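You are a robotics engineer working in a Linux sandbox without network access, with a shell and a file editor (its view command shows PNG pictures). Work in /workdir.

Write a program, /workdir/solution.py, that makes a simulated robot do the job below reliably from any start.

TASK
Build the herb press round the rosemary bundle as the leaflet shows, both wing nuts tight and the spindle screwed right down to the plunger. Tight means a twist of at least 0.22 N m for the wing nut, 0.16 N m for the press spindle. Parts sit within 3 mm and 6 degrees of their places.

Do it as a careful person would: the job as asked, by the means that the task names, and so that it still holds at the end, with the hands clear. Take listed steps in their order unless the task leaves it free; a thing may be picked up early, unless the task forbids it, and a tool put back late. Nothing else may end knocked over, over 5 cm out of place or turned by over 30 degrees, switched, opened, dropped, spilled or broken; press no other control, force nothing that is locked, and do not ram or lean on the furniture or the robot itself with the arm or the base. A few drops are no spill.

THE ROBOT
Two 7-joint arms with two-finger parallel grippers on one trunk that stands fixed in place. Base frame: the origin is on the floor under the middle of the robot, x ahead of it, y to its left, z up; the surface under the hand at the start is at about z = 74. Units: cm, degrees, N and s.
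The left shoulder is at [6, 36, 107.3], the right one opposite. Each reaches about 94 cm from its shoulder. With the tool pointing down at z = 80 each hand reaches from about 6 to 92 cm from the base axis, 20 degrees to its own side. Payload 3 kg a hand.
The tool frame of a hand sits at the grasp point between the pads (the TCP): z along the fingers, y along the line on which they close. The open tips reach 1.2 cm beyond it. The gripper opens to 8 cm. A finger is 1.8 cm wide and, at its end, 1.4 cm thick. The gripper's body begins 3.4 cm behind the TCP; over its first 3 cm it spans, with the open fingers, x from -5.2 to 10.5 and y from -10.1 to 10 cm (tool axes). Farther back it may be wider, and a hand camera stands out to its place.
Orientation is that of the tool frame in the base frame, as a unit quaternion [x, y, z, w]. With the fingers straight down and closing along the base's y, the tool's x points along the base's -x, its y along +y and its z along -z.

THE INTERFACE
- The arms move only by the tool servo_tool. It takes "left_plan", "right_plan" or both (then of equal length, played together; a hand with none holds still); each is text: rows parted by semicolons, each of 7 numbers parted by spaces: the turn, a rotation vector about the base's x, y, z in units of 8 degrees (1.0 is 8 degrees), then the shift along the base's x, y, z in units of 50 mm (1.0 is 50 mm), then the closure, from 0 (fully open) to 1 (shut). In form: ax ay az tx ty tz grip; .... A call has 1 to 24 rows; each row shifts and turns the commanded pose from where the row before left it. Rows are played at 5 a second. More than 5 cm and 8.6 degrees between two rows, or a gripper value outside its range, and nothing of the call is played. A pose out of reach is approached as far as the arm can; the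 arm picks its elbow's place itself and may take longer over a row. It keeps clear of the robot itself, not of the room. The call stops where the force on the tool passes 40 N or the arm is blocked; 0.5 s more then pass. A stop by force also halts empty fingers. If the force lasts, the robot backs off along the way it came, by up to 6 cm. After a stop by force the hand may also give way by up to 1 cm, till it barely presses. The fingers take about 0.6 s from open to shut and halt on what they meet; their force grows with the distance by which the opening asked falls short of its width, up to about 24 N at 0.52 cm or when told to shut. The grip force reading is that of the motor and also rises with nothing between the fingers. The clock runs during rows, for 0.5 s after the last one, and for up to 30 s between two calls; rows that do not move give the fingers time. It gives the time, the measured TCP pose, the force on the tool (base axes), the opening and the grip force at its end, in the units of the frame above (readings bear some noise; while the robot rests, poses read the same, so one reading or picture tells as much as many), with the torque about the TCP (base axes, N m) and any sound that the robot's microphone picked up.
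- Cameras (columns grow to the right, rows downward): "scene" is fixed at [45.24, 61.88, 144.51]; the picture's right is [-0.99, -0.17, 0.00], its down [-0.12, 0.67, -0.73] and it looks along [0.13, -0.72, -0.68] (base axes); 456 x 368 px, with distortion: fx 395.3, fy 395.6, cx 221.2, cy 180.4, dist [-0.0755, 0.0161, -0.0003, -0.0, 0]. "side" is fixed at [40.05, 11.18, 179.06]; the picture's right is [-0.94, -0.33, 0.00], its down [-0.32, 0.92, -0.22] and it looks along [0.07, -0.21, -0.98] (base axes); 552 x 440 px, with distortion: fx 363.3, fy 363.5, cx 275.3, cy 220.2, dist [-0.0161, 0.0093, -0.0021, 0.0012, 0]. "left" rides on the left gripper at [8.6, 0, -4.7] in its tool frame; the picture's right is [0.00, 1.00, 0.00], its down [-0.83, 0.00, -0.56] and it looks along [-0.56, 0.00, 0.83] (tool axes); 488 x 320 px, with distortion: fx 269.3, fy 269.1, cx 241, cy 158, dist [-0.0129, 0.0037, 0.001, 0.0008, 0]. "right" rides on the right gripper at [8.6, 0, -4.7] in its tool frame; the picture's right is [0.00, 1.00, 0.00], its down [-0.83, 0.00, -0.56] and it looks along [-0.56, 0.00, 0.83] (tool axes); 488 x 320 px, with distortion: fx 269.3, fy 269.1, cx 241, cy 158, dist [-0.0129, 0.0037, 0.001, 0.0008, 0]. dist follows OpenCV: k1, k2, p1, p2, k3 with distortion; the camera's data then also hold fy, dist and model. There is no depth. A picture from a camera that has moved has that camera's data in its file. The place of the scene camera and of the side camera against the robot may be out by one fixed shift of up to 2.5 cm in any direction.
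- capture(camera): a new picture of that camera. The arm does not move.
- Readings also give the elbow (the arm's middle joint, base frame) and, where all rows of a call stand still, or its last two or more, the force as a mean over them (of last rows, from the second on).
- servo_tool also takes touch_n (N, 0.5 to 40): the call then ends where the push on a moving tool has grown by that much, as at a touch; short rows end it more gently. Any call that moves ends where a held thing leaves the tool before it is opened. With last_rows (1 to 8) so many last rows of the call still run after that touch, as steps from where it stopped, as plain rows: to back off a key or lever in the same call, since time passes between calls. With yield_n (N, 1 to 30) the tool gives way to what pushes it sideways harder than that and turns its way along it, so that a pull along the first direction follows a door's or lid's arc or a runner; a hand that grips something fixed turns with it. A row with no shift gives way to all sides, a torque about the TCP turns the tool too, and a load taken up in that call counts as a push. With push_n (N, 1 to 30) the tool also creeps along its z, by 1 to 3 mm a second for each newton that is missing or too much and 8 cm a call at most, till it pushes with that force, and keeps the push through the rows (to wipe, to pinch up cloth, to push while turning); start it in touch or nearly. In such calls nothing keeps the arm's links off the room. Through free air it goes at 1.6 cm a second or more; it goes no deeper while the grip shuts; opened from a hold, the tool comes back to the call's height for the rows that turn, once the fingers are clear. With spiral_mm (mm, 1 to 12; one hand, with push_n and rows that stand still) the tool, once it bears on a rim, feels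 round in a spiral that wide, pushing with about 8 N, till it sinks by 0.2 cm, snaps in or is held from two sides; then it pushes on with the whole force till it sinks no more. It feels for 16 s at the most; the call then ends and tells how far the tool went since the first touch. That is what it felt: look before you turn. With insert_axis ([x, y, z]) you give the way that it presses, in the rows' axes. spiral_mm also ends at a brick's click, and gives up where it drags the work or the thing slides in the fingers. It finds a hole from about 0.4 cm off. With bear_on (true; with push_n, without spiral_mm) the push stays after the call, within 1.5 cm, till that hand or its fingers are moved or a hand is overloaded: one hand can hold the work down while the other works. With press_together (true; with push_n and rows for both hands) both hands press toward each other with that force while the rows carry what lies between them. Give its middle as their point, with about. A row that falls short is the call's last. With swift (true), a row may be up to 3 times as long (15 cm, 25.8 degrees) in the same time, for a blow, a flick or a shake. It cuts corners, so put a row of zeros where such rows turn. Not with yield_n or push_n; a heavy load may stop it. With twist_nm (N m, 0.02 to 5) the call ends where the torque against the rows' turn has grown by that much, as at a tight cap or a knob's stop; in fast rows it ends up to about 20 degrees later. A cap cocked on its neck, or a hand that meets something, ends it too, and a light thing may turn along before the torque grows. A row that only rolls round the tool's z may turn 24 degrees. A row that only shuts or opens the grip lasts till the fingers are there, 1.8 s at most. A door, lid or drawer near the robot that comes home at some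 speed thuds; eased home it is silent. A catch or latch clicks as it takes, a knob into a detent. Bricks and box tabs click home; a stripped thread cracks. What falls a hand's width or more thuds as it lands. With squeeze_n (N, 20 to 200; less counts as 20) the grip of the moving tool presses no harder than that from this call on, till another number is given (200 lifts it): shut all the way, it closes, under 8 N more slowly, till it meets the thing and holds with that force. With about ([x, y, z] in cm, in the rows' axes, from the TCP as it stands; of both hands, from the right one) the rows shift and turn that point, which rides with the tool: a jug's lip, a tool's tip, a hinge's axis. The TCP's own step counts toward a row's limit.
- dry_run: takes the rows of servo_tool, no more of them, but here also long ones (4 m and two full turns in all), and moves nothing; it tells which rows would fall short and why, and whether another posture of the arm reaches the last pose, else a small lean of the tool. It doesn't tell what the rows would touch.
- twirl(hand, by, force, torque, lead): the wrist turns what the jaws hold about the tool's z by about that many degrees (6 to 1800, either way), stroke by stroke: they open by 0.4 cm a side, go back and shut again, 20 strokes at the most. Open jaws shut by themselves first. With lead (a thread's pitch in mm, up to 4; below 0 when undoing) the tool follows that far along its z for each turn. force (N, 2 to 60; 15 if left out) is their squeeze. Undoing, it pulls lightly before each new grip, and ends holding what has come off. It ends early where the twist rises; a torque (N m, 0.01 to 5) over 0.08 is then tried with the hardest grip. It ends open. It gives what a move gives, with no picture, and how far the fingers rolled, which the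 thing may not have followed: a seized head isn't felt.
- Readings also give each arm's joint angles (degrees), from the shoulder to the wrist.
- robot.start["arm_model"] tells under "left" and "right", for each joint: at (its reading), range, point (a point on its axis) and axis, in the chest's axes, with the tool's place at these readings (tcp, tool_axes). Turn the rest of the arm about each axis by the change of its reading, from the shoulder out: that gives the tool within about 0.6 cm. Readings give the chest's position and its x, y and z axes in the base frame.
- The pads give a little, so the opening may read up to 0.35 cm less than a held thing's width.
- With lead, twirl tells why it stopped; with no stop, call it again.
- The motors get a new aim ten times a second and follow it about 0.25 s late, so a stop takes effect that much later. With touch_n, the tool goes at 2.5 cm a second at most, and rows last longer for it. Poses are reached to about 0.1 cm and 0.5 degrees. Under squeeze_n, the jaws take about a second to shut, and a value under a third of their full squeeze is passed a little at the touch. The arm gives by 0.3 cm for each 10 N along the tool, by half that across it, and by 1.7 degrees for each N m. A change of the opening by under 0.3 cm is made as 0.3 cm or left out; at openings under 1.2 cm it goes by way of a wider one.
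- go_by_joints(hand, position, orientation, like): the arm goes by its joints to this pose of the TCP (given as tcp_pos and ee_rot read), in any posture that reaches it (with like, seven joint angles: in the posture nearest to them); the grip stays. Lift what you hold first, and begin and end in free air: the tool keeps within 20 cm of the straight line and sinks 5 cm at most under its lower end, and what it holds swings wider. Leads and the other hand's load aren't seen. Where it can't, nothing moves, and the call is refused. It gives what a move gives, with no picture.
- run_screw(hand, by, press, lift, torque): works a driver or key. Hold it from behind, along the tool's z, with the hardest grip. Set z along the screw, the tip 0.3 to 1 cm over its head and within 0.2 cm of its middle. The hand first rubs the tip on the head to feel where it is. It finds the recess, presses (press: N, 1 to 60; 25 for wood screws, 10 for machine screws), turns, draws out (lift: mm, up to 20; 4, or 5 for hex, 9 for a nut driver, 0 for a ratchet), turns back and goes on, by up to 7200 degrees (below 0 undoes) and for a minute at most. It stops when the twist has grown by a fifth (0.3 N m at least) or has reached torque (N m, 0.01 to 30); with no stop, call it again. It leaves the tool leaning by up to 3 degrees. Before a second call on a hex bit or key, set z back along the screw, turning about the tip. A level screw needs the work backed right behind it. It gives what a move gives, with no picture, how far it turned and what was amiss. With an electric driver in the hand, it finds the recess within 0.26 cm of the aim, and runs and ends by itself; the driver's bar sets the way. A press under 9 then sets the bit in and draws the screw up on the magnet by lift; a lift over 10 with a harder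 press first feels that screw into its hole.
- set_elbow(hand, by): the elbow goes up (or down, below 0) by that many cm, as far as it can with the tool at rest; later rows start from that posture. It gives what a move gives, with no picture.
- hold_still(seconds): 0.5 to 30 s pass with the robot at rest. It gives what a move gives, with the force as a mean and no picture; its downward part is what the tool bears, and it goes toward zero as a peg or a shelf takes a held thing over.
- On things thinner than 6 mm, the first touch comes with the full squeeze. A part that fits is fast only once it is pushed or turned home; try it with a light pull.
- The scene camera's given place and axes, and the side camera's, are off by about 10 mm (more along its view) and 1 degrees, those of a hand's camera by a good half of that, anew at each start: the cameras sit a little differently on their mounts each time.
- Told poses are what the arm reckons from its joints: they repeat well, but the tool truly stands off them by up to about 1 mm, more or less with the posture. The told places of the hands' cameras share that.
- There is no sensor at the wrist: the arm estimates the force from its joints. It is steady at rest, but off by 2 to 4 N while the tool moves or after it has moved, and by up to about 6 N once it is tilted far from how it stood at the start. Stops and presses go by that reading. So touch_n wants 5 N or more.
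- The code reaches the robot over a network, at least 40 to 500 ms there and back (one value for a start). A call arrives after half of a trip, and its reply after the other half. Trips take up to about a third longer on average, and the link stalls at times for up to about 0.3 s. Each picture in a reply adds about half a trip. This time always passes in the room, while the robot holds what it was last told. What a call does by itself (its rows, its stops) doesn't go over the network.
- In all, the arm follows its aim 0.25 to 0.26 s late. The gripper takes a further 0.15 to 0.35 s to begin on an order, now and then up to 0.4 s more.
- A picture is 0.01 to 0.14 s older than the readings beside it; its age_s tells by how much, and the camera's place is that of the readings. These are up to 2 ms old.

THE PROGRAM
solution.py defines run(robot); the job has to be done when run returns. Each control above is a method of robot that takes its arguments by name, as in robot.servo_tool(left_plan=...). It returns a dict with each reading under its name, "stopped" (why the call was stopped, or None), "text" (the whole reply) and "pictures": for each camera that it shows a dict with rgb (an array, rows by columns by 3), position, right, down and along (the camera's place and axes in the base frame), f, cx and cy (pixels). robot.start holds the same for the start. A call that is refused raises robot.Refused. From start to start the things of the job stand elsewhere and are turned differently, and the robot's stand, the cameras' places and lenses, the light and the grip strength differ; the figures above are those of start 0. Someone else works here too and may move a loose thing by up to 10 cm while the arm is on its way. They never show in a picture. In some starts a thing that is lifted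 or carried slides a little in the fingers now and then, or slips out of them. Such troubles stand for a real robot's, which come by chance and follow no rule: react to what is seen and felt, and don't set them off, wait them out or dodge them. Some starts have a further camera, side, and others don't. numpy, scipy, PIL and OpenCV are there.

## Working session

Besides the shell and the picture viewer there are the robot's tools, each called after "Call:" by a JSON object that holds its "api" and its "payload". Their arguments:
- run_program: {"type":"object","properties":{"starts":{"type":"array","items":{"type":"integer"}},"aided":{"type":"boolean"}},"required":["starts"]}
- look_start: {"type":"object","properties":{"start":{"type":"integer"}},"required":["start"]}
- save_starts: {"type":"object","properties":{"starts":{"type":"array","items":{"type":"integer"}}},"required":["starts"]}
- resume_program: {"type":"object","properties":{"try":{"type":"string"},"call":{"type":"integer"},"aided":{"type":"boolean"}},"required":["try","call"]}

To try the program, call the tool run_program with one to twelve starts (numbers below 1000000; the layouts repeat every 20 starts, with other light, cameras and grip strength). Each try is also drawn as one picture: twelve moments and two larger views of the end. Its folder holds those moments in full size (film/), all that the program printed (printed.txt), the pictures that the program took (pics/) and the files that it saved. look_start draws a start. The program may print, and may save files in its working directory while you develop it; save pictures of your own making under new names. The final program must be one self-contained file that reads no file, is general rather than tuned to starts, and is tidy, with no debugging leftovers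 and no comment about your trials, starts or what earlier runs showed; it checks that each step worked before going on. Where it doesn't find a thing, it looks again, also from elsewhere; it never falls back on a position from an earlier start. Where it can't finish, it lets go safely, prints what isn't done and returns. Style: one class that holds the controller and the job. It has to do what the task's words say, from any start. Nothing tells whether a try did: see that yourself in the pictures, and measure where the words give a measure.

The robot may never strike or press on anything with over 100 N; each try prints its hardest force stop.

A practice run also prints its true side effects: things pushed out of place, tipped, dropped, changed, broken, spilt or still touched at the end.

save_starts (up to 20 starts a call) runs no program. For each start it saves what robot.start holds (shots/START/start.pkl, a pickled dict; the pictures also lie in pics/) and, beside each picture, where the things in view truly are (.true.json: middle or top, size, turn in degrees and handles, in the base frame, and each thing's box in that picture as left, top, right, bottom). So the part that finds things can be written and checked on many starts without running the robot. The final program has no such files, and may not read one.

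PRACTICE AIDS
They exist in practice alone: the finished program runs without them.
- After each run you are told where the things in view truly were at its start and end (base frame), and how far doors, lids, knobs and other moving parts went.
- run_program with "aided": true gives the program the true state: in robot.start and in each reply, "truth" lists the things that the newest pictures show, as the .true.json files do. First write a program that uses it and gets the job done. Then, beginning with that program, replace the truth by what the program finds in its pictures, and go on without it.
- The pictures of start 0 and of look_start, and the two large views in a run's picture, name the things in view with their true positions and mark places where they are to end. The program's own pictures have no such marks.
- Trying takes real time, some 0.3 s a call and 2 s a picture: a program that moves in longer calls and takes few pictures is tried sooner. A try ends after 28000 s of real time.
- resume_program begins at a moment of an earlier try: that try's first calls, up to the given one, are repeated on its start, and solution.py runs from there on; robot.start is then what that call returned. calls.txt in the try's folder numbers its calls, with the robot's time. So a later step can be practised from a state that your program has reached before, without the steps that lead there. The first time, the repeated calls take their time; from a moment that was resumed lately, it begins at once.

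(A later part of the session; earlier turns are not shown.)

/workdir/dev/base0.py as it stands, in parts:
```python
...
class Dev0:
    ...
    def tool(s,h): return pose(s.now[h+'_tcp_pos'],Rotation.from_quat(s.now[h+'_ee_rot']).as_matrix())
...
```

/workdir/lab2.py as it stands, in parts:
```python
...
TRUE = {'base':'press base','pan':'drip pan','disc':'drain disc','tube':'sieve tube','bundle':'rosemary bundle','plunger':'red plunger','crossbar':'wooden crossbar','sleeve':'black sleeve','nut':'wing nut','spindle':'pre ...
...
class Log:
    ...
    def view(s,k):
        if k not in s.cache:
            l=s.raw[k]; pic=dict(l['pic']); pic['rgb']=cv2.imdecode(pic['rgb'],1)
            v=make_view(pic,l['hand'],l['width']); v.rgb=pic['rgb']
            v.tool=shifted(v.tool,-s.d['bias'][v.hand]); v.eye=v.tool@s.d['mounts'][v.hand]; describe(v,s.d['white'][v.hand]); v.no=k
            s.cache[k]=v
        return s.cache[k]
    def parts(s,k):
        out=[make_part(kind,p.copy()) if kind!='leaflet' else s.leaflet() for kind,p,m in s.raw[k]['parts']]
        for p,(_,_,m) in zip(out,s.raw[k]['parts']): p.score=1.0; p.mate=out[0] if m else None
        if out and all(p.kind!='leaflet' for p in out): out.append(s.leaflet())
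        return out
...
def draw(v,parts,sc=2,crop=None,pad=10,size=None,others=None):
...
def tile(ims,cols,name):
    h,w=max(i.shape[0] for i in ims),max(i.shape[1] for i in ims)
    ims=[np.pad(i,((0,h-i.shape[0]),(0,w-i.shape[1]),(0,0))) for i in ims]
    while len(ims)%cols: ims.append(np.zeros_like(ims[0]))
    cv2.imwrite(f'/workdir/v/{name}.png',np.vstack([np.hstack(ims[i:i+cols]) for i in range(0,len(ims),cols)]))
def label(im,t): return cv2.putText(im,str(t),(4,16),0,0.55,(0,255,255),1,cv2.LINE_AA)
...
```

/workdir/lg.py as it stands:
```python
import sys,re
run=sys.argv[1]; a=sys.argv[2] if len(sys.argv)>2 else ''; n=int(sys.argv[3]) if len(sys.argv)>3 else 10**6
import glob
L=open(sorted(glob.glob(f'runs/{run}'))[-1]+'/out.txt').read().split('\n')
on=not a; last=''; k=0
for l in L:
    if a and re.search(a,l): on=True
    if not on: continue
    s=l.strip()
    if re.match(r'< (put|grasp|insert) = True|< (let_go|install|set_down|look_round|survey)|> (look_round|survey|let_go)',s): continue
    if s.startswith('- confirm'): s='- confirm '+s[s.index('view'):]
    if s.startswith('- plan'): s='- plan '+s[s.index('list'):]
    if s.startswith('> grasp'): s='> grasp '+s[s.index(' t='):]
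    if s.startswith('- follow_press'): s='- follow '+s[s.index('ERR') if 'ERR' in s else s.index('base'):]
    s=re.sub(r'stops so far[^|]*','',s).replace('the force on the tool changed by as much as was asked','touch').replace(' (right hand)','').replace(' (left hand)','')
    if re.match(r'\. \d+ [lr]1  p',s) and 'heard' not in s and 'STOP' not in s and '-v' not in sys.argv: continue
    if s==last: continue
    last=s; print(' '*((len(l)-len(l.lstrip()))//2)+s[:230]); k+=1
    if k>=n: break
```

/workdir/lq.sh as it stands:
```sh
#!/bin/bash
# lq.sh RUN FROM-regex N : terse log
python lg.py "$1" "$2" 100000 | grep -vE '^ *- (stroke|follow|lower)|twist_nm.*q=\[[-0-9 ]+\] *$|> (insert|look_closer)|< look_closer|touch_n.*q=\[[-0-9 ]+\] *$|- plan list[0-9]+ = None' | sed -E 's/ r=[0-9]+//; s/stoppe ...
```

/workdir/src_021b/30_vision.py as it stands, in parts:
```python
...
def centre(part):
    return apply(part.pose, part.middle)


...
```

```bash
cd /workdir && ./lq.sh 022_start226 'install spindle' 62 250
```

```text
> install spindle [69.68 -40.89 76.33] tilt 74.7 sc 0.84 ERR [-0.52 -0.29 0.03] ttilt 75 yaw 17/70 on crossbar [0.0 0.0 1.6] t=739.4 n=405
 - plan list12 = way(r [69.5 -40.5 76.7] lean 0 roll 75 str 56 glean 75 at [0.5 0.0 3.7] cost 5.5)
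 > grasp  t=739.4 n=407
  - confirm view82 = False spindle [69.68 -40.89 76.33] tilt 74.7 sc 0.84 ERR [-0.52 -0.29 0.03] ttilt 75 yaw 17/70 rate 0.41
 < grasp = False
 > find spindle [69.68 -40.89 76.33] tilt 74.7 sc 0.00 ERR [-0.52 -0.29 0.03] ttilt 75 yaw 17/70 t=749.2 n=409
 < find = True spindle [70.21 -40.67 76.29] tilt 74.7 sc 1.00 ERR [0.01 -0.07 -0.01] ttilt 75 yaw 31/70
 - plan list6 = way(r [69.5 -39.3 76.4] lean 15 roll 66 str 54 glean 90 at [0.5 0.0 2.6] cost 5.3)
 > grasp  t=762.6 n=418
  - confirm view86 = True spindle [70.21 -40.66 76.29] tilt 74.8 sc 1.00 ERR [0.01 -0.06 -0.01] ttilt 75 yaw 31/70 rate 0.82
  . 423 r1 {'squeeze_n': 200} p=[69.45, -39.29, 76.36] F=[0.6, -1.2, 0.3] M=0.16 w=1.04 g=37.4 q=[-1 110 -31 25 -92]
 - measure_load view87 = True spindle [70.20 -40.62 82.24] tilt 74.8 sc 1.00 ERR [-0.00 0.08 -0.06] ttilt 76 yaw 32/71 held [-2.60 -0.00 0.50] ax [1.00 0.00 -0.00] 0.98 []
 > put on right board [5.0 -4.5 0.8] t=778.0 n=425
  - measure_load view88 = True spindle [66.82 -37.70 79.25] tilt 74.7 sc 1.00 ERR [-0.08 0.10 -0.05] ttilt 76 yaw 31/70 held [-2.60 -0.00 0.50] ax [1.00 0.00 -0.00] 0.96 []
  - confirm view89 = True spindle [66.84 -37.81 76.40] tilt 74.7 sc 1.00 ERR [-0.16 -0.11 -0.00] ttilt 75 yaw 35/57 rate 0.59
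 - plan list44 = way(r [67.1 -38.2 77.0] lean 0 roll 78 str 53 glean 75 at [0.5 0.0 4.7] cost 3.1)
 > grasp  t=788.7 n=437
  - confirm view90 = True spindle [66.97 -37.82 76.40] tilt 74.7 sc 1.00 ERR [-0.03 -0.12 -0.00] ttilt 75 yaw 36/57 rate 0.61
  . 442 r1 {'squeeze_n': 200} p=[67.23, -38.28, 77.0] F=[-0.8, -0.3, 0.1] M=0.16 w=1.06 g=37.5 q=[11 111 -13 31 -115]
 - measure_load view91 = True spindle [66.91 -37.91 82.38] tilt 75.1 sc 1.00 ERR [0.11 -0.11 -0.02] ttilt 79 yaw 36/48 held [-4.44 0.00 1.69] ax [0.97 -0.00 -0.26] 0.59 [0.59]
 > put on crossbar [0.0 0.0 1.6] t=799.6 n=444
  - measure_load view92 = True spindle [71.81 -2.13 95.21] tilt 0.3 sc 1.00 ERR [0.01 0.07 0.31] ttilt 4 yaw 63/104 held [-4.19 -0.04 1.62] ax [0.97 0.00 -0.26] 0.51 [0.49]
    . 451 r9 {'touch_n': 6} p=[71.48, -1.89, 93.0] F=[0.1, 0.0, 0.1] M=0.3 w=1.04 g=37.7 q=[6 85 -87 78 -50] STOP touch;
    . 452 r6 {'touch_n': 6} p=[71.47, -1.89, 93.0] F=[0.1, -0.2, 0.4] M=0.48 w=1.04 g=38.1 q=[6 86 -87 78 -50] STOP touch;
  < insert = False
  - measure_load view93 = False spindle [71.79 -2.01 95.24] tilt 0.2 sc 1.00 ERR [-0.01 -0.01 0.64] ttilt 0 yaw 63/93 held [-4.19 -0.04 1.62] ax [0.97 0.00 -0.26] 0.48 [0.41]
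 < put = False
 > set_down on crossbar [0.0 0.0 1.6] t=815.6 n=457
  > put on right board [8.0 3.0 3.0] t=815.6 n=457
   . 459 r24  p=[71.71, -1.33, 97.13] F=[-1.6, 2.2, 3.2] M=0.03 w=0.0 g=30.2 q=[12 86 -67 64 -27] STOP | the force on the tool passed its limit at 40 N (the readings are from after the stop); the commanded pose is 
  < put = False
 > find spindle [72.04 -1.38 96.61] tilt 42.8 sc 0.00 ERR [1.24 3.72 4.41] ttilt 0 yaw 37/74 t=820.9 n=460
    . 579 elbow right [7.12, -27.1, 138.7] q=[-33 -11 76 150 13 32 59] t=1111.5 ['right hand out of reach, approached as far as the arm can: row 1', '
 < find = True spindle [73.90 -9.75 77.33] tilt 84.0 sc 1.00 ERR [3.10 -4.65 -14.87] ttilt 0 yaw -25/74
 > make_room spindle [73.90 -9.75 77.33] tilt 84.0 sc 1.00 ERR [3.10 -4.65 -14.87] ttilt 0 yaw -25/74 t=1129.1 n=589
 < make_room = None
 > find spindle [73.90 -9.75 77.33] tilt 84.0 sc 0.00 ERR [3.10 -4.65 -14.87] ttilt 0 yaw -25/74 t=1129.1 n=589
    . 592 r10  p=[68.84, -12.98, 91.37] F=[-0.8, -1.2, 0.4] M=0.04 w=8.0 g=0.0 q=[18 101 -14 48 10]  heard: thud, thud | 
 < find = True spindle [90.95 -21.75 75.53] tilt 74.3 sc 1.00 ERR [-0.05 0.05 -0.07] ttilt 75 yaw -88/-88
 > make_room spindle [90.95 -21.75 75.53] tilt 74.3 sc 1.00 ERR [-0.05 0.05 -0.07] ttilt 75 yaw -88/-88 t=1176.7 n=608
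 < make_room = None
 > find spindle [90.95 -21.75 75.53] tilt 74.3 sc 0.00 ERR [-0.05 0.05 -0.07] ttilt 75 yaw -88/-88 t=1176.7 n=608
 < find = True spindle [90.97 -21.76 75.55] tilt 74.5 sc 1.00 ERR [-0.03 0.04 -0.05] ttilt 75 yaw -88/-88
 > make_room spindle [90.97 -21.76 75.55] tilt 74.5 sc 1.00 ERR [-0.03 0.04 -0.05] ttilt 75 yaw -88/-88 t=1188.4 n=614
 < make_room = None
 > find spindle [90.97 -21.76 75.55] tilt 74.5 sc 0.00 ERR [-0.03 0.04 -0.05] ttilt 75 yaw -88/-88 t=1188.4 n=614
 < find = True spindle [90.97 -21.76 75.52] tilt 74.3 sc 1.00 ERR [-0.03 0.04 -0.08] ttilt 75 yaw -88/-88
 > make_room spindle [90.97 -21.76 75.52] tilt 74.3 sc 1.00 ERR [-0.03 0.04 -0.08] ttilt 75 yaw -88/-88 t=1200.2 n=620
 < make_room = None
 > find spindle [90.97 -21.76 75.52] tilt 74.3 sc 0.00 ERR [-0.03 0.04 -0.08] ttilt 75 yaw -88/-88 t=1200.2 n=620
 < find = True spindle [90.99 -21.76 75.54] tilt 74.6 sc 1.00 ERR [-0.01 0.04 -0.06] ttilt 75 yaw -88/-88
 > make_room spindle [90.99 -21.76 75.54] tilt 74.6 sc 1.00 ERR [-0.01 0.04 -0.06] ttilt 75 yaw -88/-88 t=1212.2 n=626
 < make_room = None
 > find spindle [90.99 -21.76 75.54] tilt 74.6 sc 0.00 ERR [-0.01 0.04 -0.06] ttilt 75 yaw -88/-88 t=1212.2 n=626
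 < find = True spindle [90.99 -21.76 75.53] tilt 74.6 sc 1.00 ERR [-0.01 0.04 -0.07] ttilt 75 yaw -88/-88
 > make_room spindle [90.99 -21.76 75.53] tilt 74.6 sc 1.00 ERR [-0.01 0.04 -0.07] ttilt 75 yaw -88/-88 t=1224.1 n=632
Traceback (most recent call last):
 File "solution.py", line 1797, in g
  try: return f(self)
        ~^^^^^^
 File "solution.py", line 1681, in build
  self.install(max(loose, key=lambda part: part.score + 0.2 * part.pose[2, 2]), target)
```

```bash
cd /workdir && cat > t57.py <<'EOF'
from lab2 import *
for d in sorted(glob.glob('runs/02[12]_*')):
    L=Log(os.path.basename(d)); T={}
    for l in L.raw:
        for t in l['truth'] or []: T[t['name']]=t
    b=np.array(T['press base']['centre'][:2])
    print(d[5:],' '.join(f"{k} {np.linalg.norm(np.array(T[TRUE[k]]['centre'][:2])-b):.2f}" for k in ('pan','disc','tube','bundle','plunger','crossbar','spindle')))
L=Log('022_start231')
for k in (27,33,34,37,38,41,42):
    print(k,[(t['name'][-6:],t['centre'][:2]) for t in L.raw[k]['truth'] if t['name'] in [TRUE[x] for x in ('base','pan','disc','tube','bundle')]])
EOF
python t57.py
```

```text
021_start200 pan 0.10 disc 0.20 tube 0.22 bundle 0.14 plunger 0.20 crossbar 0.10 spindle 0.10
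021_start201 pan 0.00 disc 0.14 tube 0.14 bundle 0.36 plunger 0.10 crossbar 0.00 spindle 0.00
021_start203 pan 0.00 disc 0.00 tube 0.00 bundle 0.22 plunger 0.10 crossbar 0.14 spindle 0.14
021_start205 pan 0.00 disc 0.14 tube 0.14 bundle 0.22 plunger 0.28 crossbar 0.10 spindle 43.54
021_start207 pan 0.10 disc 0.10 tube 0.00 bundle 0.00 plunger 0.10 crossbar 33.52 spindle 41.96
021_start208 pan 0.14 disc 0.14 tube 0.10 bundle 0.22 plunger 0.10 crossbar 0.14 spindle 0.14
021_start209 pan 0.10 disc 0.20 tube 0.10 bundle 0.10 plunger 0.10 crossbar 0.10 spindle 38.26
021_start210 pan 0.00 disc 0.00 tube 0.10 bundle 0.22 plunger 0.00 crossbar 0.00 spindle 0.00
021_start214 pan 0.00 disc 0.00 tube 0.00 bundle 0.22 plunger 0.00 crossbar 0.10 spindle 0.10
021_start215 pan 0.00 disc 0.10 tube 0.10 bundle 0.10 plunger 0.10 crossbar 0.00 spindle 43.57
021_start218 pan 0.00 disc 45.96 tube 39.89 bundle 29.63 plunger 22.53 crossbar 39.67 spindle 38.02
021_start219 pan 0.10 disc 0.14 tube 0.14 bundle 0.36 plunger 0.22 crossbar 0.00 spindle 36.73
022_start205 pan 0.00 disc 0.10 tube 0.10 bundle 0.20 plunger 0.14 crossbar 0.10 spindle 0.10
022_start207 pan 0.00 disc 0.00 tube 0.10 bundle 0.22 plunger 0.10 crossbar 0.10 spindle 0.10
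022_start209 pan 0.00 disc 0.00 tube 0.10 bundle 0.22 plunger 0.00 crossbar 0.00 spindle 0.00
022_start215 pan 0.10 disc 0.14 tube 0.14 bundle 0.14 plunger 0.00 crossbar 0.10 spindle 0.10
022_start222 pan 0.14 disc 0.14 tube 0.14 bundle 0.00 plunger 0.10 crossbar 0.00 spindle 0.00
022_start224 pan 0.10 disc 0.10 tube 0.14 bundle 0.14 plunger 0.10 crossbar 0.10 spindle 0.10
022_start226 pan 0.00 disc 0.10 tube 0.14 bundle 0.10 plunger 0.22 crossbar 0.00 spindle 25.22
022_start231 pan 0.10 disc 0.22 tube 0.28 bundle 0.41 plunger 17.39 crossbar 43.24 spindle 38.55
022_start232 pan 0.00 disc 0.10 tube 0.10 bundle 0.10 plunger 0.10 crossbar 0.00 spindle 0.00
022_start233 pan 0.00 disc 0.00 tube 0.10 bundle 0.10 plunger 0.10 crossbar 0.00 spindle 0.00
022_start236 pan 0.00 disc 0.10 tube 0.00 bundle 0.10 plunger 0.10 crossbar 0.00 spindle 0.00
022_start237 pan 0.00 disc 0.10 tube 0.10 bundle 0.14 plunger 0.14 crossbar 0.00 spindle 0.00
27 [('s base', [63.8, 2.8]), ('ip pan', [63.8, 2.8]), ('n disc', [63.8, 2.8]), ('e tube', [63.9, 2.9]), ('bundle', [69.1, 28.7])]
33 [('s base', [63.8, 2.8]), ('ip pan', [63.8, 2.8]), ('n disc', [63.8, 2.8]), ('e tube', [63.9, 2.9]), ('bundle', [63.9, 2.8])]
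34 [('s base', [63.8, 2.8]), ('ip pan', [63.8, 2.9]), ('n disc', [63.9, 3.0]), ('e tube', [63.9, 3.0]), ('bundle', [63.9, 3.2])]
37 [('s base', [63.8, 2.8]), ('ip pan', [63.8, 2.9]), ('n disc', [63.9, 3.0]), ('e tube', [63.9, 3.0]), ('bundle', [63.9, 3.2])]
38 [('s base', [63.8, 2.8]), ('ip pan', [63.8, 2.9]), ('n disc', [63.9, 3.0]), ('e tube', [63.9, 3.0]), ('bundle', [63.9, 3.2])]
41 [('s base', [63.8, 2.8]), ('ip pan', [63.8, 2.9]), ('n disc', [63.9, 3.0]), ('e tube', [63.9, 3.0]), ('bundle', [63.9, 3.2])]
42 [('s base', [63.8, 2.8]), ('ip pan', [63.8, 2.9]), ('n disc', [63.9, 3.0]), ('e tube', [63.9, 3.0]), ('bundle', [63.9, 3.2])]
```

```bash
cd /workdir && cat > t58.py <<'EOF'
from lab2 import *
L=Log(sys.argv[1]); ims=[]; kinds=sys.argv[2].split(',')
for k in map(int,sys.argv[3:]):
    l=L.raw[k]; print(k,l['n'],[(t['name'][-7:],t['centre'],t['tilt'],t['yaw']) for t in l['truth'] if t['name'] in [TRUE[x] for x in kinds]])
    ps=L.parts(k); v=L.view(k)
    if l['held']:
        h=max([p for p in ps if p.kind==l['held'][0] and not p.mate],key=lambda p:centre(p)[2]); h.pose=v.tool@l['held'][1]
    ims.append(label(draw(v,[p for p in ps if p.kind in kinds],1,others=ps),k))
tile(ims,3,'a')
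EOF
python t58.py 022_start226 spindle,base 89 91 92 93 94 95; grep -nE '^ *\. 4(4[4-9]|5[0-9]|60) ' runs/022_start226/out.txt | cut -c1-330; sed -n '445,461p' runs/022_start226/calls.txt | cut -c1-200
```

```text
89 435 [('ss base', [71.8, -2.3, 81.5], 0, 108.0), ('spindle', [67.0, -37.7, 76.4], 75, 57.0)]
91 444 [('ss base', [71.8, -2.3, 81.5], 0, 108.0), ('spindle', [66.8, -37.8, 82.4], 79, 48.0)]
92 448 [('ss base', [71.8, -2.3, 81.5], 0, 108.0), ('spindle', [71.8, -2.2, 94.9], 4, 104.0)]
93 457 [('ss base', [71.8, -2.1, 83.8], 0, 107.0), ('spindle', [71.8, -2.0, 94.6], 0, 93.0)]
94 460 [('ss base', [70.8, -5.1, 81.5], 0, 103.0), ('spindle', [70.8, -5.1, 92.2], 0, 74.0)]
95 464 [('ss base', [70.8, -5.1, 81.5], 0, 103.0), ('spindle', [70.8, -5.1, 92.2], 0, 74.0)]
544:    . 447 r1  p=[71.48, -1.8, 95.71] F=[-0.6, 0.8, -1.8] M=0.11 w=1.06 g=38.1 q=[6 85 -86 79 -52]  
547:    . 449 r1  p=[71.55, -1.98, 95.39] F=[-0.5, 0.4, -1.5] M=0.29 w=1.06 g=37.3 q=[6 86 -86 78 -52]  
549:      . 450 r5 {'touch_n': 8} p=[71.55, -1.92, 93.52] F=[0.2, -0.3, -1.2] M=0.31 w=1.06 g=38.4 q=[6 85 -87 78 -50]  
550:        . 451 r9 {'touch_n': 6} p=[71.48, -1.89, 93.0] F=[0.1, 0.0, 0.1] M=0.3 w=1.04 g=37.7 q=[6 85 -87 78 -50] STOP stopped in row 5 (right hand): the force on the tool changed by as much as was asked; 
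552:        . 452 r6 {'touch_n': 6} p=[71.47, -1.89, 93.0] F=[0.1, -0.2, 0.4] M=0.48 w=1.04 g=38.1 q=[6 86 -87 78 -50] STOP stopped in row 3 (right hand): the force on the tool changed by as much as was asked; 
555:    . 456 r1  p=[71.46, -1.71, 95.66] F=[-0.9, 0.8, -31.3] M=0.12 w=1.04 g=37.7 q=[6 86 -85 78 -52]  
560:      . 459 r24  p=[71.71, -1.33, 97.13] F=[-1.6, 2.2, 3.2] M=0.03 w=0.0 g=30.2 q=[12 86 -67 64 -27] STOP stops so far: 1, the hardest at 40 N | stopped in row 11 (right hand): the force on the tool passed its limit at 40 N (the readings are from after the stop); the commanded pose is now the measured one
445 800.3 s dry_run
446 804.5 s servo_tool
447 805.4 s servo_tool
448 805.5 s capture
449 806.7 s servo_tool
450 808.3 s servo_tool
451 810.0 s servo_tool
452 811.4 s servo_tool
453 812.6 s servo_tool
454 812.7 s dry_run
455 814.0 s servo_tool
456 815.6 s servo_tool
457 815.8 s capture
458 818.2 s dry_run
459 820.9 s servo_tool
460 821.0 s capture
461 827.5 s servo_tool
```

View /workdir/v/a.png

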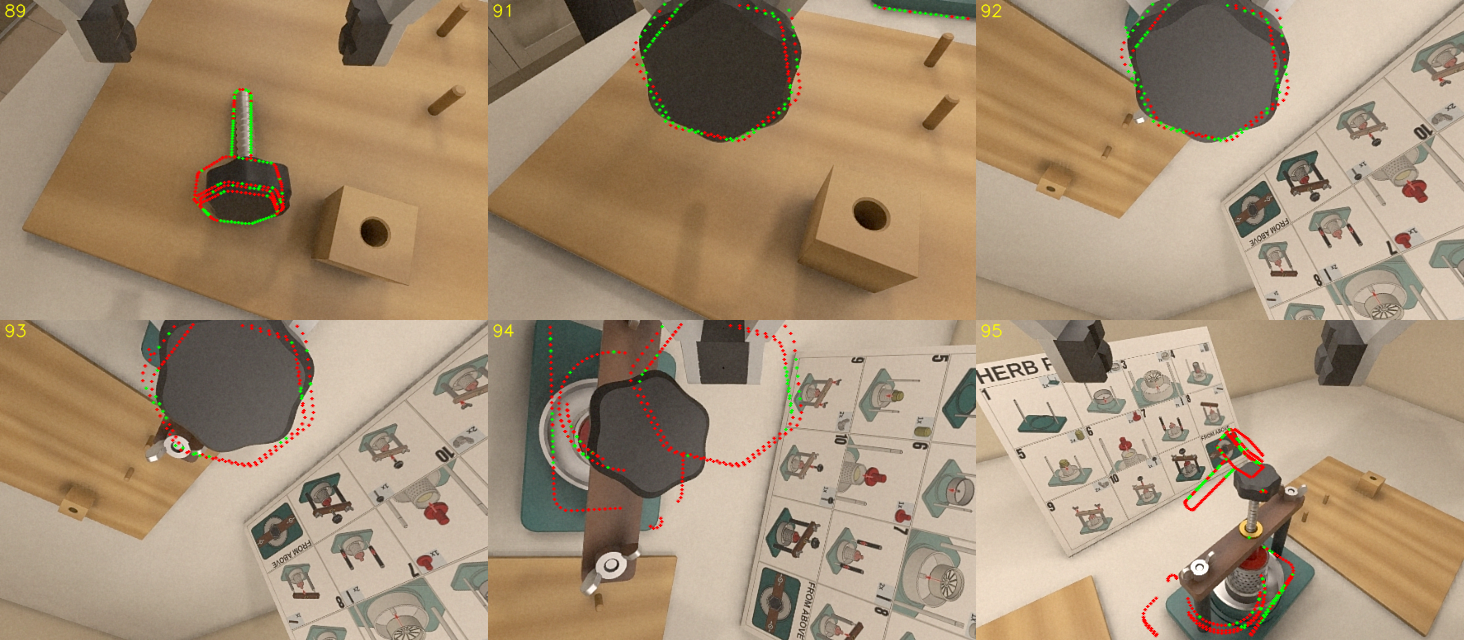

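```bash
cd /workdir && wc -l src/*.py && sed -n 1,420p src/40_press.py
```

```text
   95 src/10_head.py
  107 src/20_shapes.py
   48 src/25_parts.py
  257 src/30_vision.py
  230 src/35_search.py
  191 src/38_plan.py
  774 src/40_press.py
 1702 total


class HerbPress:
    """Finds the parts with the hand cameras and builds the press with both arms."""

    def __init__(self, robot):
        self.robot, self.now = robot, robot.start
        self.aim = {hand: self.measured(hand) for hand in HANDS}
        self.closure = {hand: 0.0 for hand in HANDS}
        self.bias, self.mounts, self.white = {}, {}, {}
        self.parts, self.load, self.working = [], None, None
        self.setbacks, self.snags, self.undone = Counter(), [], list(ORDER)

    # Moving

    def call(self, control, **arguments):
        reply = getattr(self.robot, control)(**arguments)
        self.now = {**self.now, **reply}
        return reply

    def measured(self, hand):
        return pose(self.now[f"{hand}_tcp_pos"], Rotation.from_quat(self.now[f"{hand}_ee_rot"]).as_matrix())

    def width(self, hand):
        return self.now[f"{hand}_gripper_width"]

    def snagged(self):
        """Tells whether the arm has met something in the last call."""
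        return "leant on" in self.now["text"] or "was blocked" in self.now["text"]

    def play(self, paths, **options):
        """Leads each hand along its poses; tells whether all got to their ends."""
        paths = {hand: [self.aim[hand], *path] for hand, path in paths.items()}
        arrived = True
        for first in range(0, max(map(len, paths.values())) - 1, 24):
            plans = {f"{hand}_plan": plan_text(path[first:first + 25], self.closure[hand]) for hand, path in paths.items()}
            if self.call("servo_tool", **plans, **options)["stopped"] or self.snagged():
                arrived = False
                break
        if self.snagged() and self.parts:
            self.snags += [path[-1] for path in paths.values()]
            self.part("base").score = 0
        for hand, path in paths.items():
            seen = self.measured(hand)
            arrived = arrived and np.linalg.norm(seen[:3, 3] - path[-1][:3, 3]) < 0.5
            arrived = arrived and np.linalg.norm(turn_between(seen, path[-1])) < 3
            self.aim[hand] = path[-1] if arrived else seen
        return arrived

    def move(self, hand, goal, step=4.5, **options):
        return self.play({hand: leg(hand, self.aim[hand], goal, step)}, **options)

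    def back_off(self, hand, by=7.0, **options):
        start = self.aim[hand]
        near, far = (shifted(start, out * way_out(start)) for out in (min(by, 3), by))
        return self.play({hand: leg(hand, start, near, 1.0) + leg(hand, near, far, 2.5)}, **options)

    def set_jaws(self, hand, opening, **options):
        self.closure[hand] = 1 - opening / 8
        self.call("servo_tool", **{f"{hand}_plan": plan_text([self.aim[hand]] * 2, self.closure[hand])}, **options)

    def room(self, hand, tool, scene):
        """How far the hand at a pose, with its forearm and its load, stays from everything."""
        shapes = [(np.vstack([HAND_BOXES, finger_boxes(8 * (1 - self.closure[hand]))]), tool), (ARM_BOXES, wrist_pose(hand, tool))]
        if self.load and self.load.hand == hand:
            shapes.append((self.load.part.boxes, tool @ self.load.held))
        return min(gaps(boxes, at, scene).min() for boxes, at in shapes)

    def lift_elbow(self, hand):
        """Brings an elbow that has swung aside back up, so that the forearm comes from above."""
        aside = np.cross(unit(outward(hand, self.aim[hand])), self.now[f"{hand}_elbow"] - SHOULDER[hand])[2]
        if abs(aside) > 10 and leaning(self.aim[hand]) < 30:
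            with suppress(self.robot.Refused):
                self.call("set_elbow", hand=hand, by=15)

    def travel(self, hand, goal):
        """Goes up, across and down to a pose, no higher than it takes to clear everything.

        A flat pose is reached by way of an upright one, so that the wrist bends the way that keeps it high.
        """
        self.lift_elbow(hand)
        start, scene = self.aim[hand], self.scene()
        bends = leaning(goal) > 45 and angle_between(start[:3, 2], goal[:3, 2]) > 12
        lowest = max(start[2, 3], goal[2, 3], 88 * bends)
        for height in np.arange(lowest, max(lowest, 108) + 1, 2.0):
            stops = [shifted(tool, Z * (height - tool[2, 3])) for tool in (start, goal)]
            if bends:
                stops.insert(1, hand_down(stops[0][:3, 3], np.mean([wrist_roll(hand, stop)[1] for stop in stops])))
            if all(self.room(hand, tool, scene) > 2.4 for tool in route(hand, stops, 2.5, 12)):
                break
        path = leg(hand, start, stops[0], 3) + route(hand, stops)
        if bends:
            if not self.play({hand: path}) or self.now[f"{hand}_joint angles"][5] < 10:
                self.snags.append(goal)
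                return False
            path = []
        path += leg(hand, stops[-1], goal, 2.5)
        return self.play({hand: path}) or (not self.now["stopped"] and not self.snagged() and self.move(hand, goal))

    def take_turn(self, hand):
        """Lets one hand work while the other waits at its side of the table."""
        for other in HANDS:
            if other != hand and self.working in (other, None):
                self.travel(other, PARKED[other])
        self.working = hand

    def in_reach(self, hand, *tools):
        """Asks the robot whether the hand can go through the poses."""
        self.take_turn(hand)
        path = [self.aim[hand]]
        for tool in tools:
            path += leg(hand, path[-1], tool, 25, 50)
        reply = self.robot.dry_run(**{f"{hand}_plan": plan_text(path[:25], self.closure[hand])})
        return "fall short" not in reply["text"]

    # Seeing

    def part(self, kind):
        return next(part for part in self.parts if part.kind == kind)

    def others(self, *parts):
        return [other for other in self.parts if all(other is not part for part in parts)]

    def loose(self):
        return [part for part in self.others(self.load and self.load.part) if part.kind in ORDER and not part.mate]

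    def floors(self):
        return [part for part in self.parts if part.kind in FLOORS]

    def scene(self, *left_out):
        """Points on all that a hand may not touch."""
        parts = self.others(*left_out, self.load and self.load.part)
        clouds = [apply(part.pose, part.cloud) for part in parts]
        return Record(points=np.vstack(clouds), owners=np.repeat(np.arange(len(clouds)), [len(cloud) for cloud in clouds]),
                      floors=[part for part in parts if part.kind in FLOORS], snags=self.snags)

    def snap(self, hand):
        return make_view(self.call("capture", camera=hand)["pictures"][hand], hand, self.width(hand))

    def correct(self, view):
        view.tool = shifted(view.tool, -self.bias[view.hand])
        view.eye = view.tool @ self.mounts[view.hand]
        describe(view, self.white[view.hand])
        return view

    def look(self, hand):
        """A picture from where the hand stands. The right board is followed in it, and a part that has gone is missed."""
        view = self.correct(self.snap(hand))
        self.aim[hand] = view.tool
        if self.load and self.load.hand == hand:
            self.load.part.pose = view.tool @ self.load.held
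        board = self.part("right board")
        trial = changed(board)
        if fit_pose(trial, [view], (0.08, 0.08, 1e-3, 1e-3, 1e-3, 0.3), self.others(board)) > 0.35:
            board.pose = trial.pose
        for part in self.loose():
            others, points = self.others(part), apply(part.pose, part.cloud[thinned(len(part.cloud), 60)])
            near = np.linalg.norm(centre(part) - view.eye[:3, 3]) < 45
            if part.score > FAIR and near and in_sight(view, points, others).mean() > 0.6:
                part.score *= rate(changed(part), [view], (0.3, 0.3, 0.2, 3, 3, 5), others, reaches=(3, 2, 1)) > MISSING
        return view

    def survey(self, take):
        """Pictures of the whole work area from many sides, by both hands at once."""
        self.closure, self.working = dict.fromkeys(HANDS, 0.0), None
        for hand in HANDS:
            self.move(hand, shifted(self.aim[hand], Z * max(100 - self.aim[hand][2, 3], 0)))
        stops = [{hand: hand_down([50, 30 * SIDE[hand], 106]) for hand in HANDS}]
        for numbers in zip(*SURVEY_ORDER.values()):
            stops.append({})
            for hand, (eye, target, right) in zip(HANDS, (SURVEY[k] for k in numbers)):
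                mirror = np.array([1, SIDE[hand], 1])
                stops[-1][hand] = camera_pose(eye * mirror, [*target, TABLE] * mirror, right)
        views = []
        for stop in stops:
            count = max(len(leg(hand, self.aim[hand], stop[hand])) for hand in HANDS)
            self.play({hand: leg(hand, self.aim[hand], stop[hand], count=count) for hand in HANDS})
            views += [take(hand) for hand in HANDS]
        return views

    def first_look(self):
        """Calibrates the hand cameras and finds all parts."""
        offsets = {hand: [] for hand in HANDS}

        def take(hand):
            view = self.snap(hand)
            offsets[hand].append(view.tool[:3, 3] - self.measured(hand)[:3, 3])
            return view

        views, clouds = self.survey(take), []
        for hand in HANDS:
            own = [view for view in views if view.hand == hand]
            self.bias[hand] = np.mean(offsets[hand], axis=0)
            self.mounts[hand], cloud = calibrate(own)
            self.white[hand] = table_white(own)
            clouds.append(cloud - self.bias[hand])
        views = [self.correct(view) for view in views]
        areas = {"base": ((46, -24), (88, 24)), "left board": ((44, 4), (86, 50)), "right board": ((44, -54), (86, -8))}
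        for kind, area in areas.items():
            self.parts.append(search(kind, views, area, self.parts, tries=3 if kind == "base" else 2)[0])
        self.part("right board").pose = right_way_round(self.part("right board"), views)
        fit_mounts(self.parts, views, self.mounts)
        self.parts.append(find_leaflet(np.vstack(clouds), centre(self.part("base"))[0] + 14))
        for board, kinds in (("left board", ("pan", "disc", "bundle", "plunger", "tube")),
                             ("right board", ("sleeve", "sleeve", "crossbar", "spindle", "nut", "nut"))):
            middle = centre(self.part(board))[:2]
            for kind in kinds:
                self.parts.append(search(kind, views, (middle - 18, middle + 18), self.parts)[0])
        fit_mounts([part for part in self.parts if part.views and part.score > 0.6], views, self.mounts)
        for part in self.others(self.part("leaflet")):
            self.set_upright(part)
            part.score = min(part.score, SURE - 0.01) if part.kind == "nut" else part.score

    def set_upright(self, part, height=None):
        """Takes a part that stands nearly upright to stand quite so, at a height if that is known, and fits it anew."""
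        height = TABLE if part.kind in FLOORS else height
        if angle_between(part.pose[:3, 2], Z) < 4.5:
            foot = centre(part) - Z * part.middle[2]
            foot[2] = foot[2] if height is None else height
            part.pose = shifted(frame(foot, Z, part.pose[:3, 0]), -part.pose[:3, :2] @ part.middle[:2])
            slack = (0.3, 0.3, 0.3 if height is None else 1e-3, 1e-3, 1e-3, 3)
            fit_pose(part, part.views, slack, self.others(part), reaches=(1.5, 1, 1))

    def look_round(self, point, distance):
        """Pictures of a point from three sides."""
        hand = min(HANDS, key=lambda h: np.linalg.norm(point - SHOULDER[h]) - 12 * (h == self.working))
        self.take_turn(hand)
        self.closure[hand] = 0.0
        azimuth, scene, views = bearing(point - SHOULDER[hand]), self.scene(), []
        for side in (-60, 0, 60):
            options = []
            for further, rise, aside in grid((0, 0, 0), (2, 2, 2), 1).astype(int):
                slope, way = np.radians((52, 40, 64)[rise]), heading(azimuth + side + (0, -20, 20)[aside])
                tool = camera_pose(point + (distance + 6 * further) * (Z * np.sin(slope) - way * np.cos(slope)), point)
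                options.append((pose_cost(hand, tool, 8, scene) + further + 0.2 * (rise + aside), tool))
            cost, tool = min(options, key=lambda option: option[0])
            if np.isfinite(cost) and self.travel(hand, tool):
                views.append(self.look(hand))
        return views

    def look_closer(self, part, others):
        """A copy of the part at the pose that suits close pictures of its place best."""
        middle = centre(part)
        views = self.look_round(middle, 14 + 2.2 * part.radius)
        self.follow_press(views)
        points = self.scene(part).points
        top = points[np.linalg.norm(points[:, :2] - middle[:2], axis=1) < 2.5, 2].max(initial=ground(middle[None], self.floors())[0])
        span, step = (2.4, 0.6) if part.radius > 2.6 else (1.5, 0.5)
        spots = grid([*(middle[:2] - span), TABLE], [*(middle[:2] + span), min(top, middle[2] + 2) + 0.5], step)
        choices = [(turn, np.vstack([middle, spots - Z * ((part.cloud - part.middle) @ turn[2]).min()]))
                   for turn in [part.pose[:3, :3], *STANCES[part.kind].all]]
        best = best_fit(part, choices, views, others, count=4 if part.radius > 2.6 else 12)
        return changed(best, views=views, score=best.score * (1 if len(views) > 1 else 0.6))

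    def find(self, part):
        """Looks for a part from close by, then in the surroundings, then on the whole table; tells whether it is found."""
        others, middle = self.others(part), np.array([*centre(part)[:2], TABLE + 2])
        best = self.look_closer(part, others)
        for wide in (False, True, True):
            if best.score > FAIR:
                break
            views = self.survey(self.look) if wide else self.look_round(middle, 36)
            area = WORK_AREA if wide else (middle[:2] - 14, middle[:2] + 14)
            for guess in search(part.kind, views, area, others)[:4]:
                if best.score <= FAIR and guess.score > 0.3:
                    best = max(best, self.look_closer(guess, others), key=lambda trial: trial.score)
        if best.score > LIKELY:
            part.pose, part.views, part.score = best.pose, best.views, 1.0
            self.set_upright(part)
        return best.score > LIKELY

    def clear_doubts(self):
        """Finds the press and the loose parts anew where their places are in doubt."""
        base = self.part("base")
        if base.score < FAIR:
            self.follow_press(self.look_round(base.pose[:3, 3] + 4 * Z, 30))
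        for part in [base, *self.loose()]:
            if part.score < FAIR and not self.find(part):
                part.score = FAIR

    def confirm(self, part, view):
        """Fits a part to a new view and its earlier ones; tells whether the new view shows it.

        One view can't tell height from distance, so a part that was put in its place keeps its height and its tilt.
        """
        free = bool(part.views) and not part.mate
        slack = (0.3, 0.3, 0.2, 3, 3, 5) if free else (0.15, 0.15, 1e-3, 1e-3, 1e-3, 5)
        trial, others = changed(part, views=[view] + part.views[:3]), self.others(part)
        fit_pose(trial, trial.views, slack, others)
        if rate(changed(trial), [view], np.multiply(slack, 0.2), others, reaches=(1.5, 1)) < LIKELY:
            return False
        part.pose = trial.pose
        if free:
            part.views = trial.views
            self.set_upright(part)
        return True

    def follow_press(self, views):
        """Follows the base, and with it all that is mounted, in views from near by; if it has gone, it is looked for there."""
        base = self.part("base")
        members = [base] + [part for part in self.parts if part.mate]
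        press, others = joined(members), self.others(*members)
        if base.score >= FAIR:
            views = [view for view in views if np.linalg.norm(view.eye[:3, 3] - centre(press)) < 32]
        if sum(len(visible_edges(view, press, others)[0]) for view in views) < 80:
            return
        share = max(fit_pose(press, views, (0.1, 0.1, 1e-3, 1e-3, 1e-3, 0.6), others) for _ in range(2))
        if base.score < FAIR or share < 0.3:
            spots = centre(press) + grid((-10, -10, 0), (10, 10, 0), 0.5)
            choices = [(turn @ press.pose[:3, :3], spots) for turn in spun(3, 3, rolls=range(-24, 25, 3))]
            press = best_fit(press, choices, views, others, (1, 1, 1e-3, 1e-3, 1e-3, 5))
            base.score = float(press.score > (LIKELY if len(views) > 1 else FAIR))
        if base.score >= FAIR:
            change = press.pose @ inverse(base.pose)
            for part in members:
                if np.linalg.norm(apply(change, centre(part)) - centre(part)) > 0.15:
                    part.views = list(views)
                part.pose = change @ part.pose

    def measure_load(self, view):
        """Finds how the part sits in the fingers, where it may have slid or swung; tells whether it is seen there."""
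        part, anyhow = self.load.part, self.load.part.kind in ("nut", "crossbar") and self.load.grip.low
        best = slid(part, view, [0] if anyhow else np.arange(-1, 2.6, 0.25))
        free = changed(best)
        free.score = fit_pose(free, [view], LOOSE[anyhow], (), view.tool) / FULL_SHARE
        trials = [free] if max(best.score, free.score) > SURE else [free, swung(part, view, anyhow)]
        for trial in trials:
            if best.score < 1 and trial.score > best.score + 0.15 + 0.12 * np.linalg.norm(centre(trial) - centre(best)):
                best = trial
        if best.score > LIKELY and np.linalg.norm(apply(best.pose, part.cloud) - apply(part.pose, part.cloud), axis=1).max() > 0.22:
            part.pose, self.load.held = best.pose, inverse(view.tool) @ best.pose
        return best.score > LIKELY

    # Planning

    def pickups(self, part):
        """The ways to take a part, the best first."""
        scene, ways = self.scene(), []
        for flip, grip in product(flips(part), GRIPS[part.kind]):
            for yaw in grip.yaws:
                tool = grip_pose(changed(part, pose=part.pose @ flip), grip, yaw, scene.floors)
                cost = grip.cost + grip.low * leaning(tool) / 25 + self.setbacks[id(part), id(grip)]
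                for hand in HANDS:
                    across = max(-SIDE[hand] * centre(part)[1] - 8, 0) / 4 + 0.3 * (hand != self.working)
                    ways.append(Record(hand=hand, grip=grip, flip=flip, yaw=yaw, tool=tool,
                                       cost=cost + across + pose_cost(hand, tool, grip.opening, scene)))
        return sorted((way for way in ways if np.isfinite(way.cost)), key=lambda way: way.cost)

    def placements(self, hand, held, opening, target, scene):
        """The ways to bring a part, so held, to a place, the best first."""
        options, turning = [], target.thread is NUT_THREAD
        for yaw in target.yaws:
            tool = goal_pose(target, yaw, target.drop) @ inverse(held)
            roll, unwound = wrist_roll(hand, tool)
            if not turning or (roll > 40 and tool[2, 2] < -0.96):
                cost = pose_cost(hand, tool, target.opening or opening, scene)
                cost += abs(unwound - wrist_roll(hand, self.aim[hand])[1]) / 400
                if np.isfinite(cost) and stretch(hand, shifted(tool, Z * (target.entry + 1.5))) < REACH:
                    options.append(Record(cost=cost, yaw=yaw, tool=tool))
        return sorted(options, key=lambda way: way.cost)

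    def plan(self, part, pickups, target):
        """The best pickup from which the part can go on to the place, or None."""
        scene, onward = self.scene(part), {}
        pickups = [way for way in pickups if not (target and way.grip.rough)]
        for way in pickups:
            key = (way.hand, id(way.grip))
            if key not in onward:
                held = inverse(way.tool) @ part.pose @ way.flip
                onward[key] = self.placements(way.hand, held, way.grip.opening, target, scene) if target else [Record(cost=0)]
        ways = [(way, onward[way.hand, id(way.grip)]) for way in pickups if onward[way.hand, id(way.grip)]]
        for way, ends in sorted(ways, key=lambda pair: pair[0].cost + pair[1][0].cost)[:10]:
            if self.in_reach(way.hand, shifted(way.tool, 7 * way_out(way.tool)), way.tool):
                if not target or any(self.in_reach(way.hand, shifted(end.tool, 5 * Z), end.tool) for end in ends[:3]):
                    return way
        return None

    def stopovers(self, part, target):
        """Places where a part can be put to be taken anew: upright, or lying the right way for being raised."""
        top, axis, like = GRIPS[part.kind][0], part.pose[:3, 2], part.pose
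        hands = [hand for hand in HANDS if self.placements(hand, inverse(top.tool), top.opening, target, self.scene(part))]
        if part.kind == "spindle":
            yield place(self.part("right board"), (8, 3, 3.0), entry=1.3)
        elif part.kind == "nut" and axis[2] < 0.7:
            like = frame((0, 0, 0), axis * [1, 1, 0], part.pose[:3, 0])
            yield from self.ledges(part, hands)
        elif part.kind != "sleeve":
            upright = frame((0, 0, 0), Z, part.pose[:3, 0 if abs(part.pose[2, 0]) < 0.7 else 1])
            yield from self.handy(part, self.clear_spots(part, upright), top, hands or HANDS)
        yield from self.lying_spots(part, like)

    def ledges(self, nut, hands):
        """The best of the raised places on which a flat hand can stand a nut: on the stand, else on the crossbar."""
        held, scene, found = inverse(RAISING_GRIPS["nut"].tool), self.scene(nut), []
        for mate, points, takers, risk in (("right board", product((7.3, 8.7), (2.3, 3.7), [4.3]), ["right"], 0),
                                           ("crossbar", [(-2.6, 0, 1.4), (2.6, 0, 1.4), (0, 0, 1.8)], hands or HANDS, 2)):
            spots = [place(self.part(mate), at, entry=0.3, drop=0.3, opening=5.0, snug=False) for at in points]
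            for spot in self.handy(nut, spots, GRIPS["nut"][0], takers):
                found += [(way.cost + risk, spot) for way in self.placements("right", held, 5.0, spot, scene)[:1]]
        found.sort(key=lambda pair: pair[0])
        return [spot for cost, spot in found if cost < found[0][0] + 1]

    def lying_spots(self, part, like):
        """A few clear spots from which a part that lies like a pose can well be taken to be raised."""
        if part.kind not in RAISING_GRIPS or like[2, 2] > 0.7:
            return []
        return self.handy(part, self.clear_spots(part, like), RAISING_GRIPS[part.kind], ["right"])

    def handy(self, part, spots, grip, hands):
        """The first few of the spots, each with the yaws at which one of the hands can best take the part again by a grip."""
        scene, found = self.scene(part), []
        for spot in spots:
            tools = [grip_pose(changed(part, pose=goal_pose(spot, yaw)), grip, 0, scene.floors) for yaw in range(0, 360, 15)]
            costs = [min(pose_cost(hand, tool, grip.opening, scene) + (abs(wrist_roll(hand, tool)[0]) > 100) for hand in hands)
                     for tool in tools]
            costs = {yaw: min(costs[(yaw + turn) // 15 % 24] for turn in grip.yaws) for yaw in spot.yaws}
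            least = max(min(costs.values()), 0.5)
            found.append((least, changed(spot, yaws=[yaw for yaw in costs if costs[yaw] < least + 0.5])))
            if sum(cost < 1 for cost, _ in found) == 4:
                break
```

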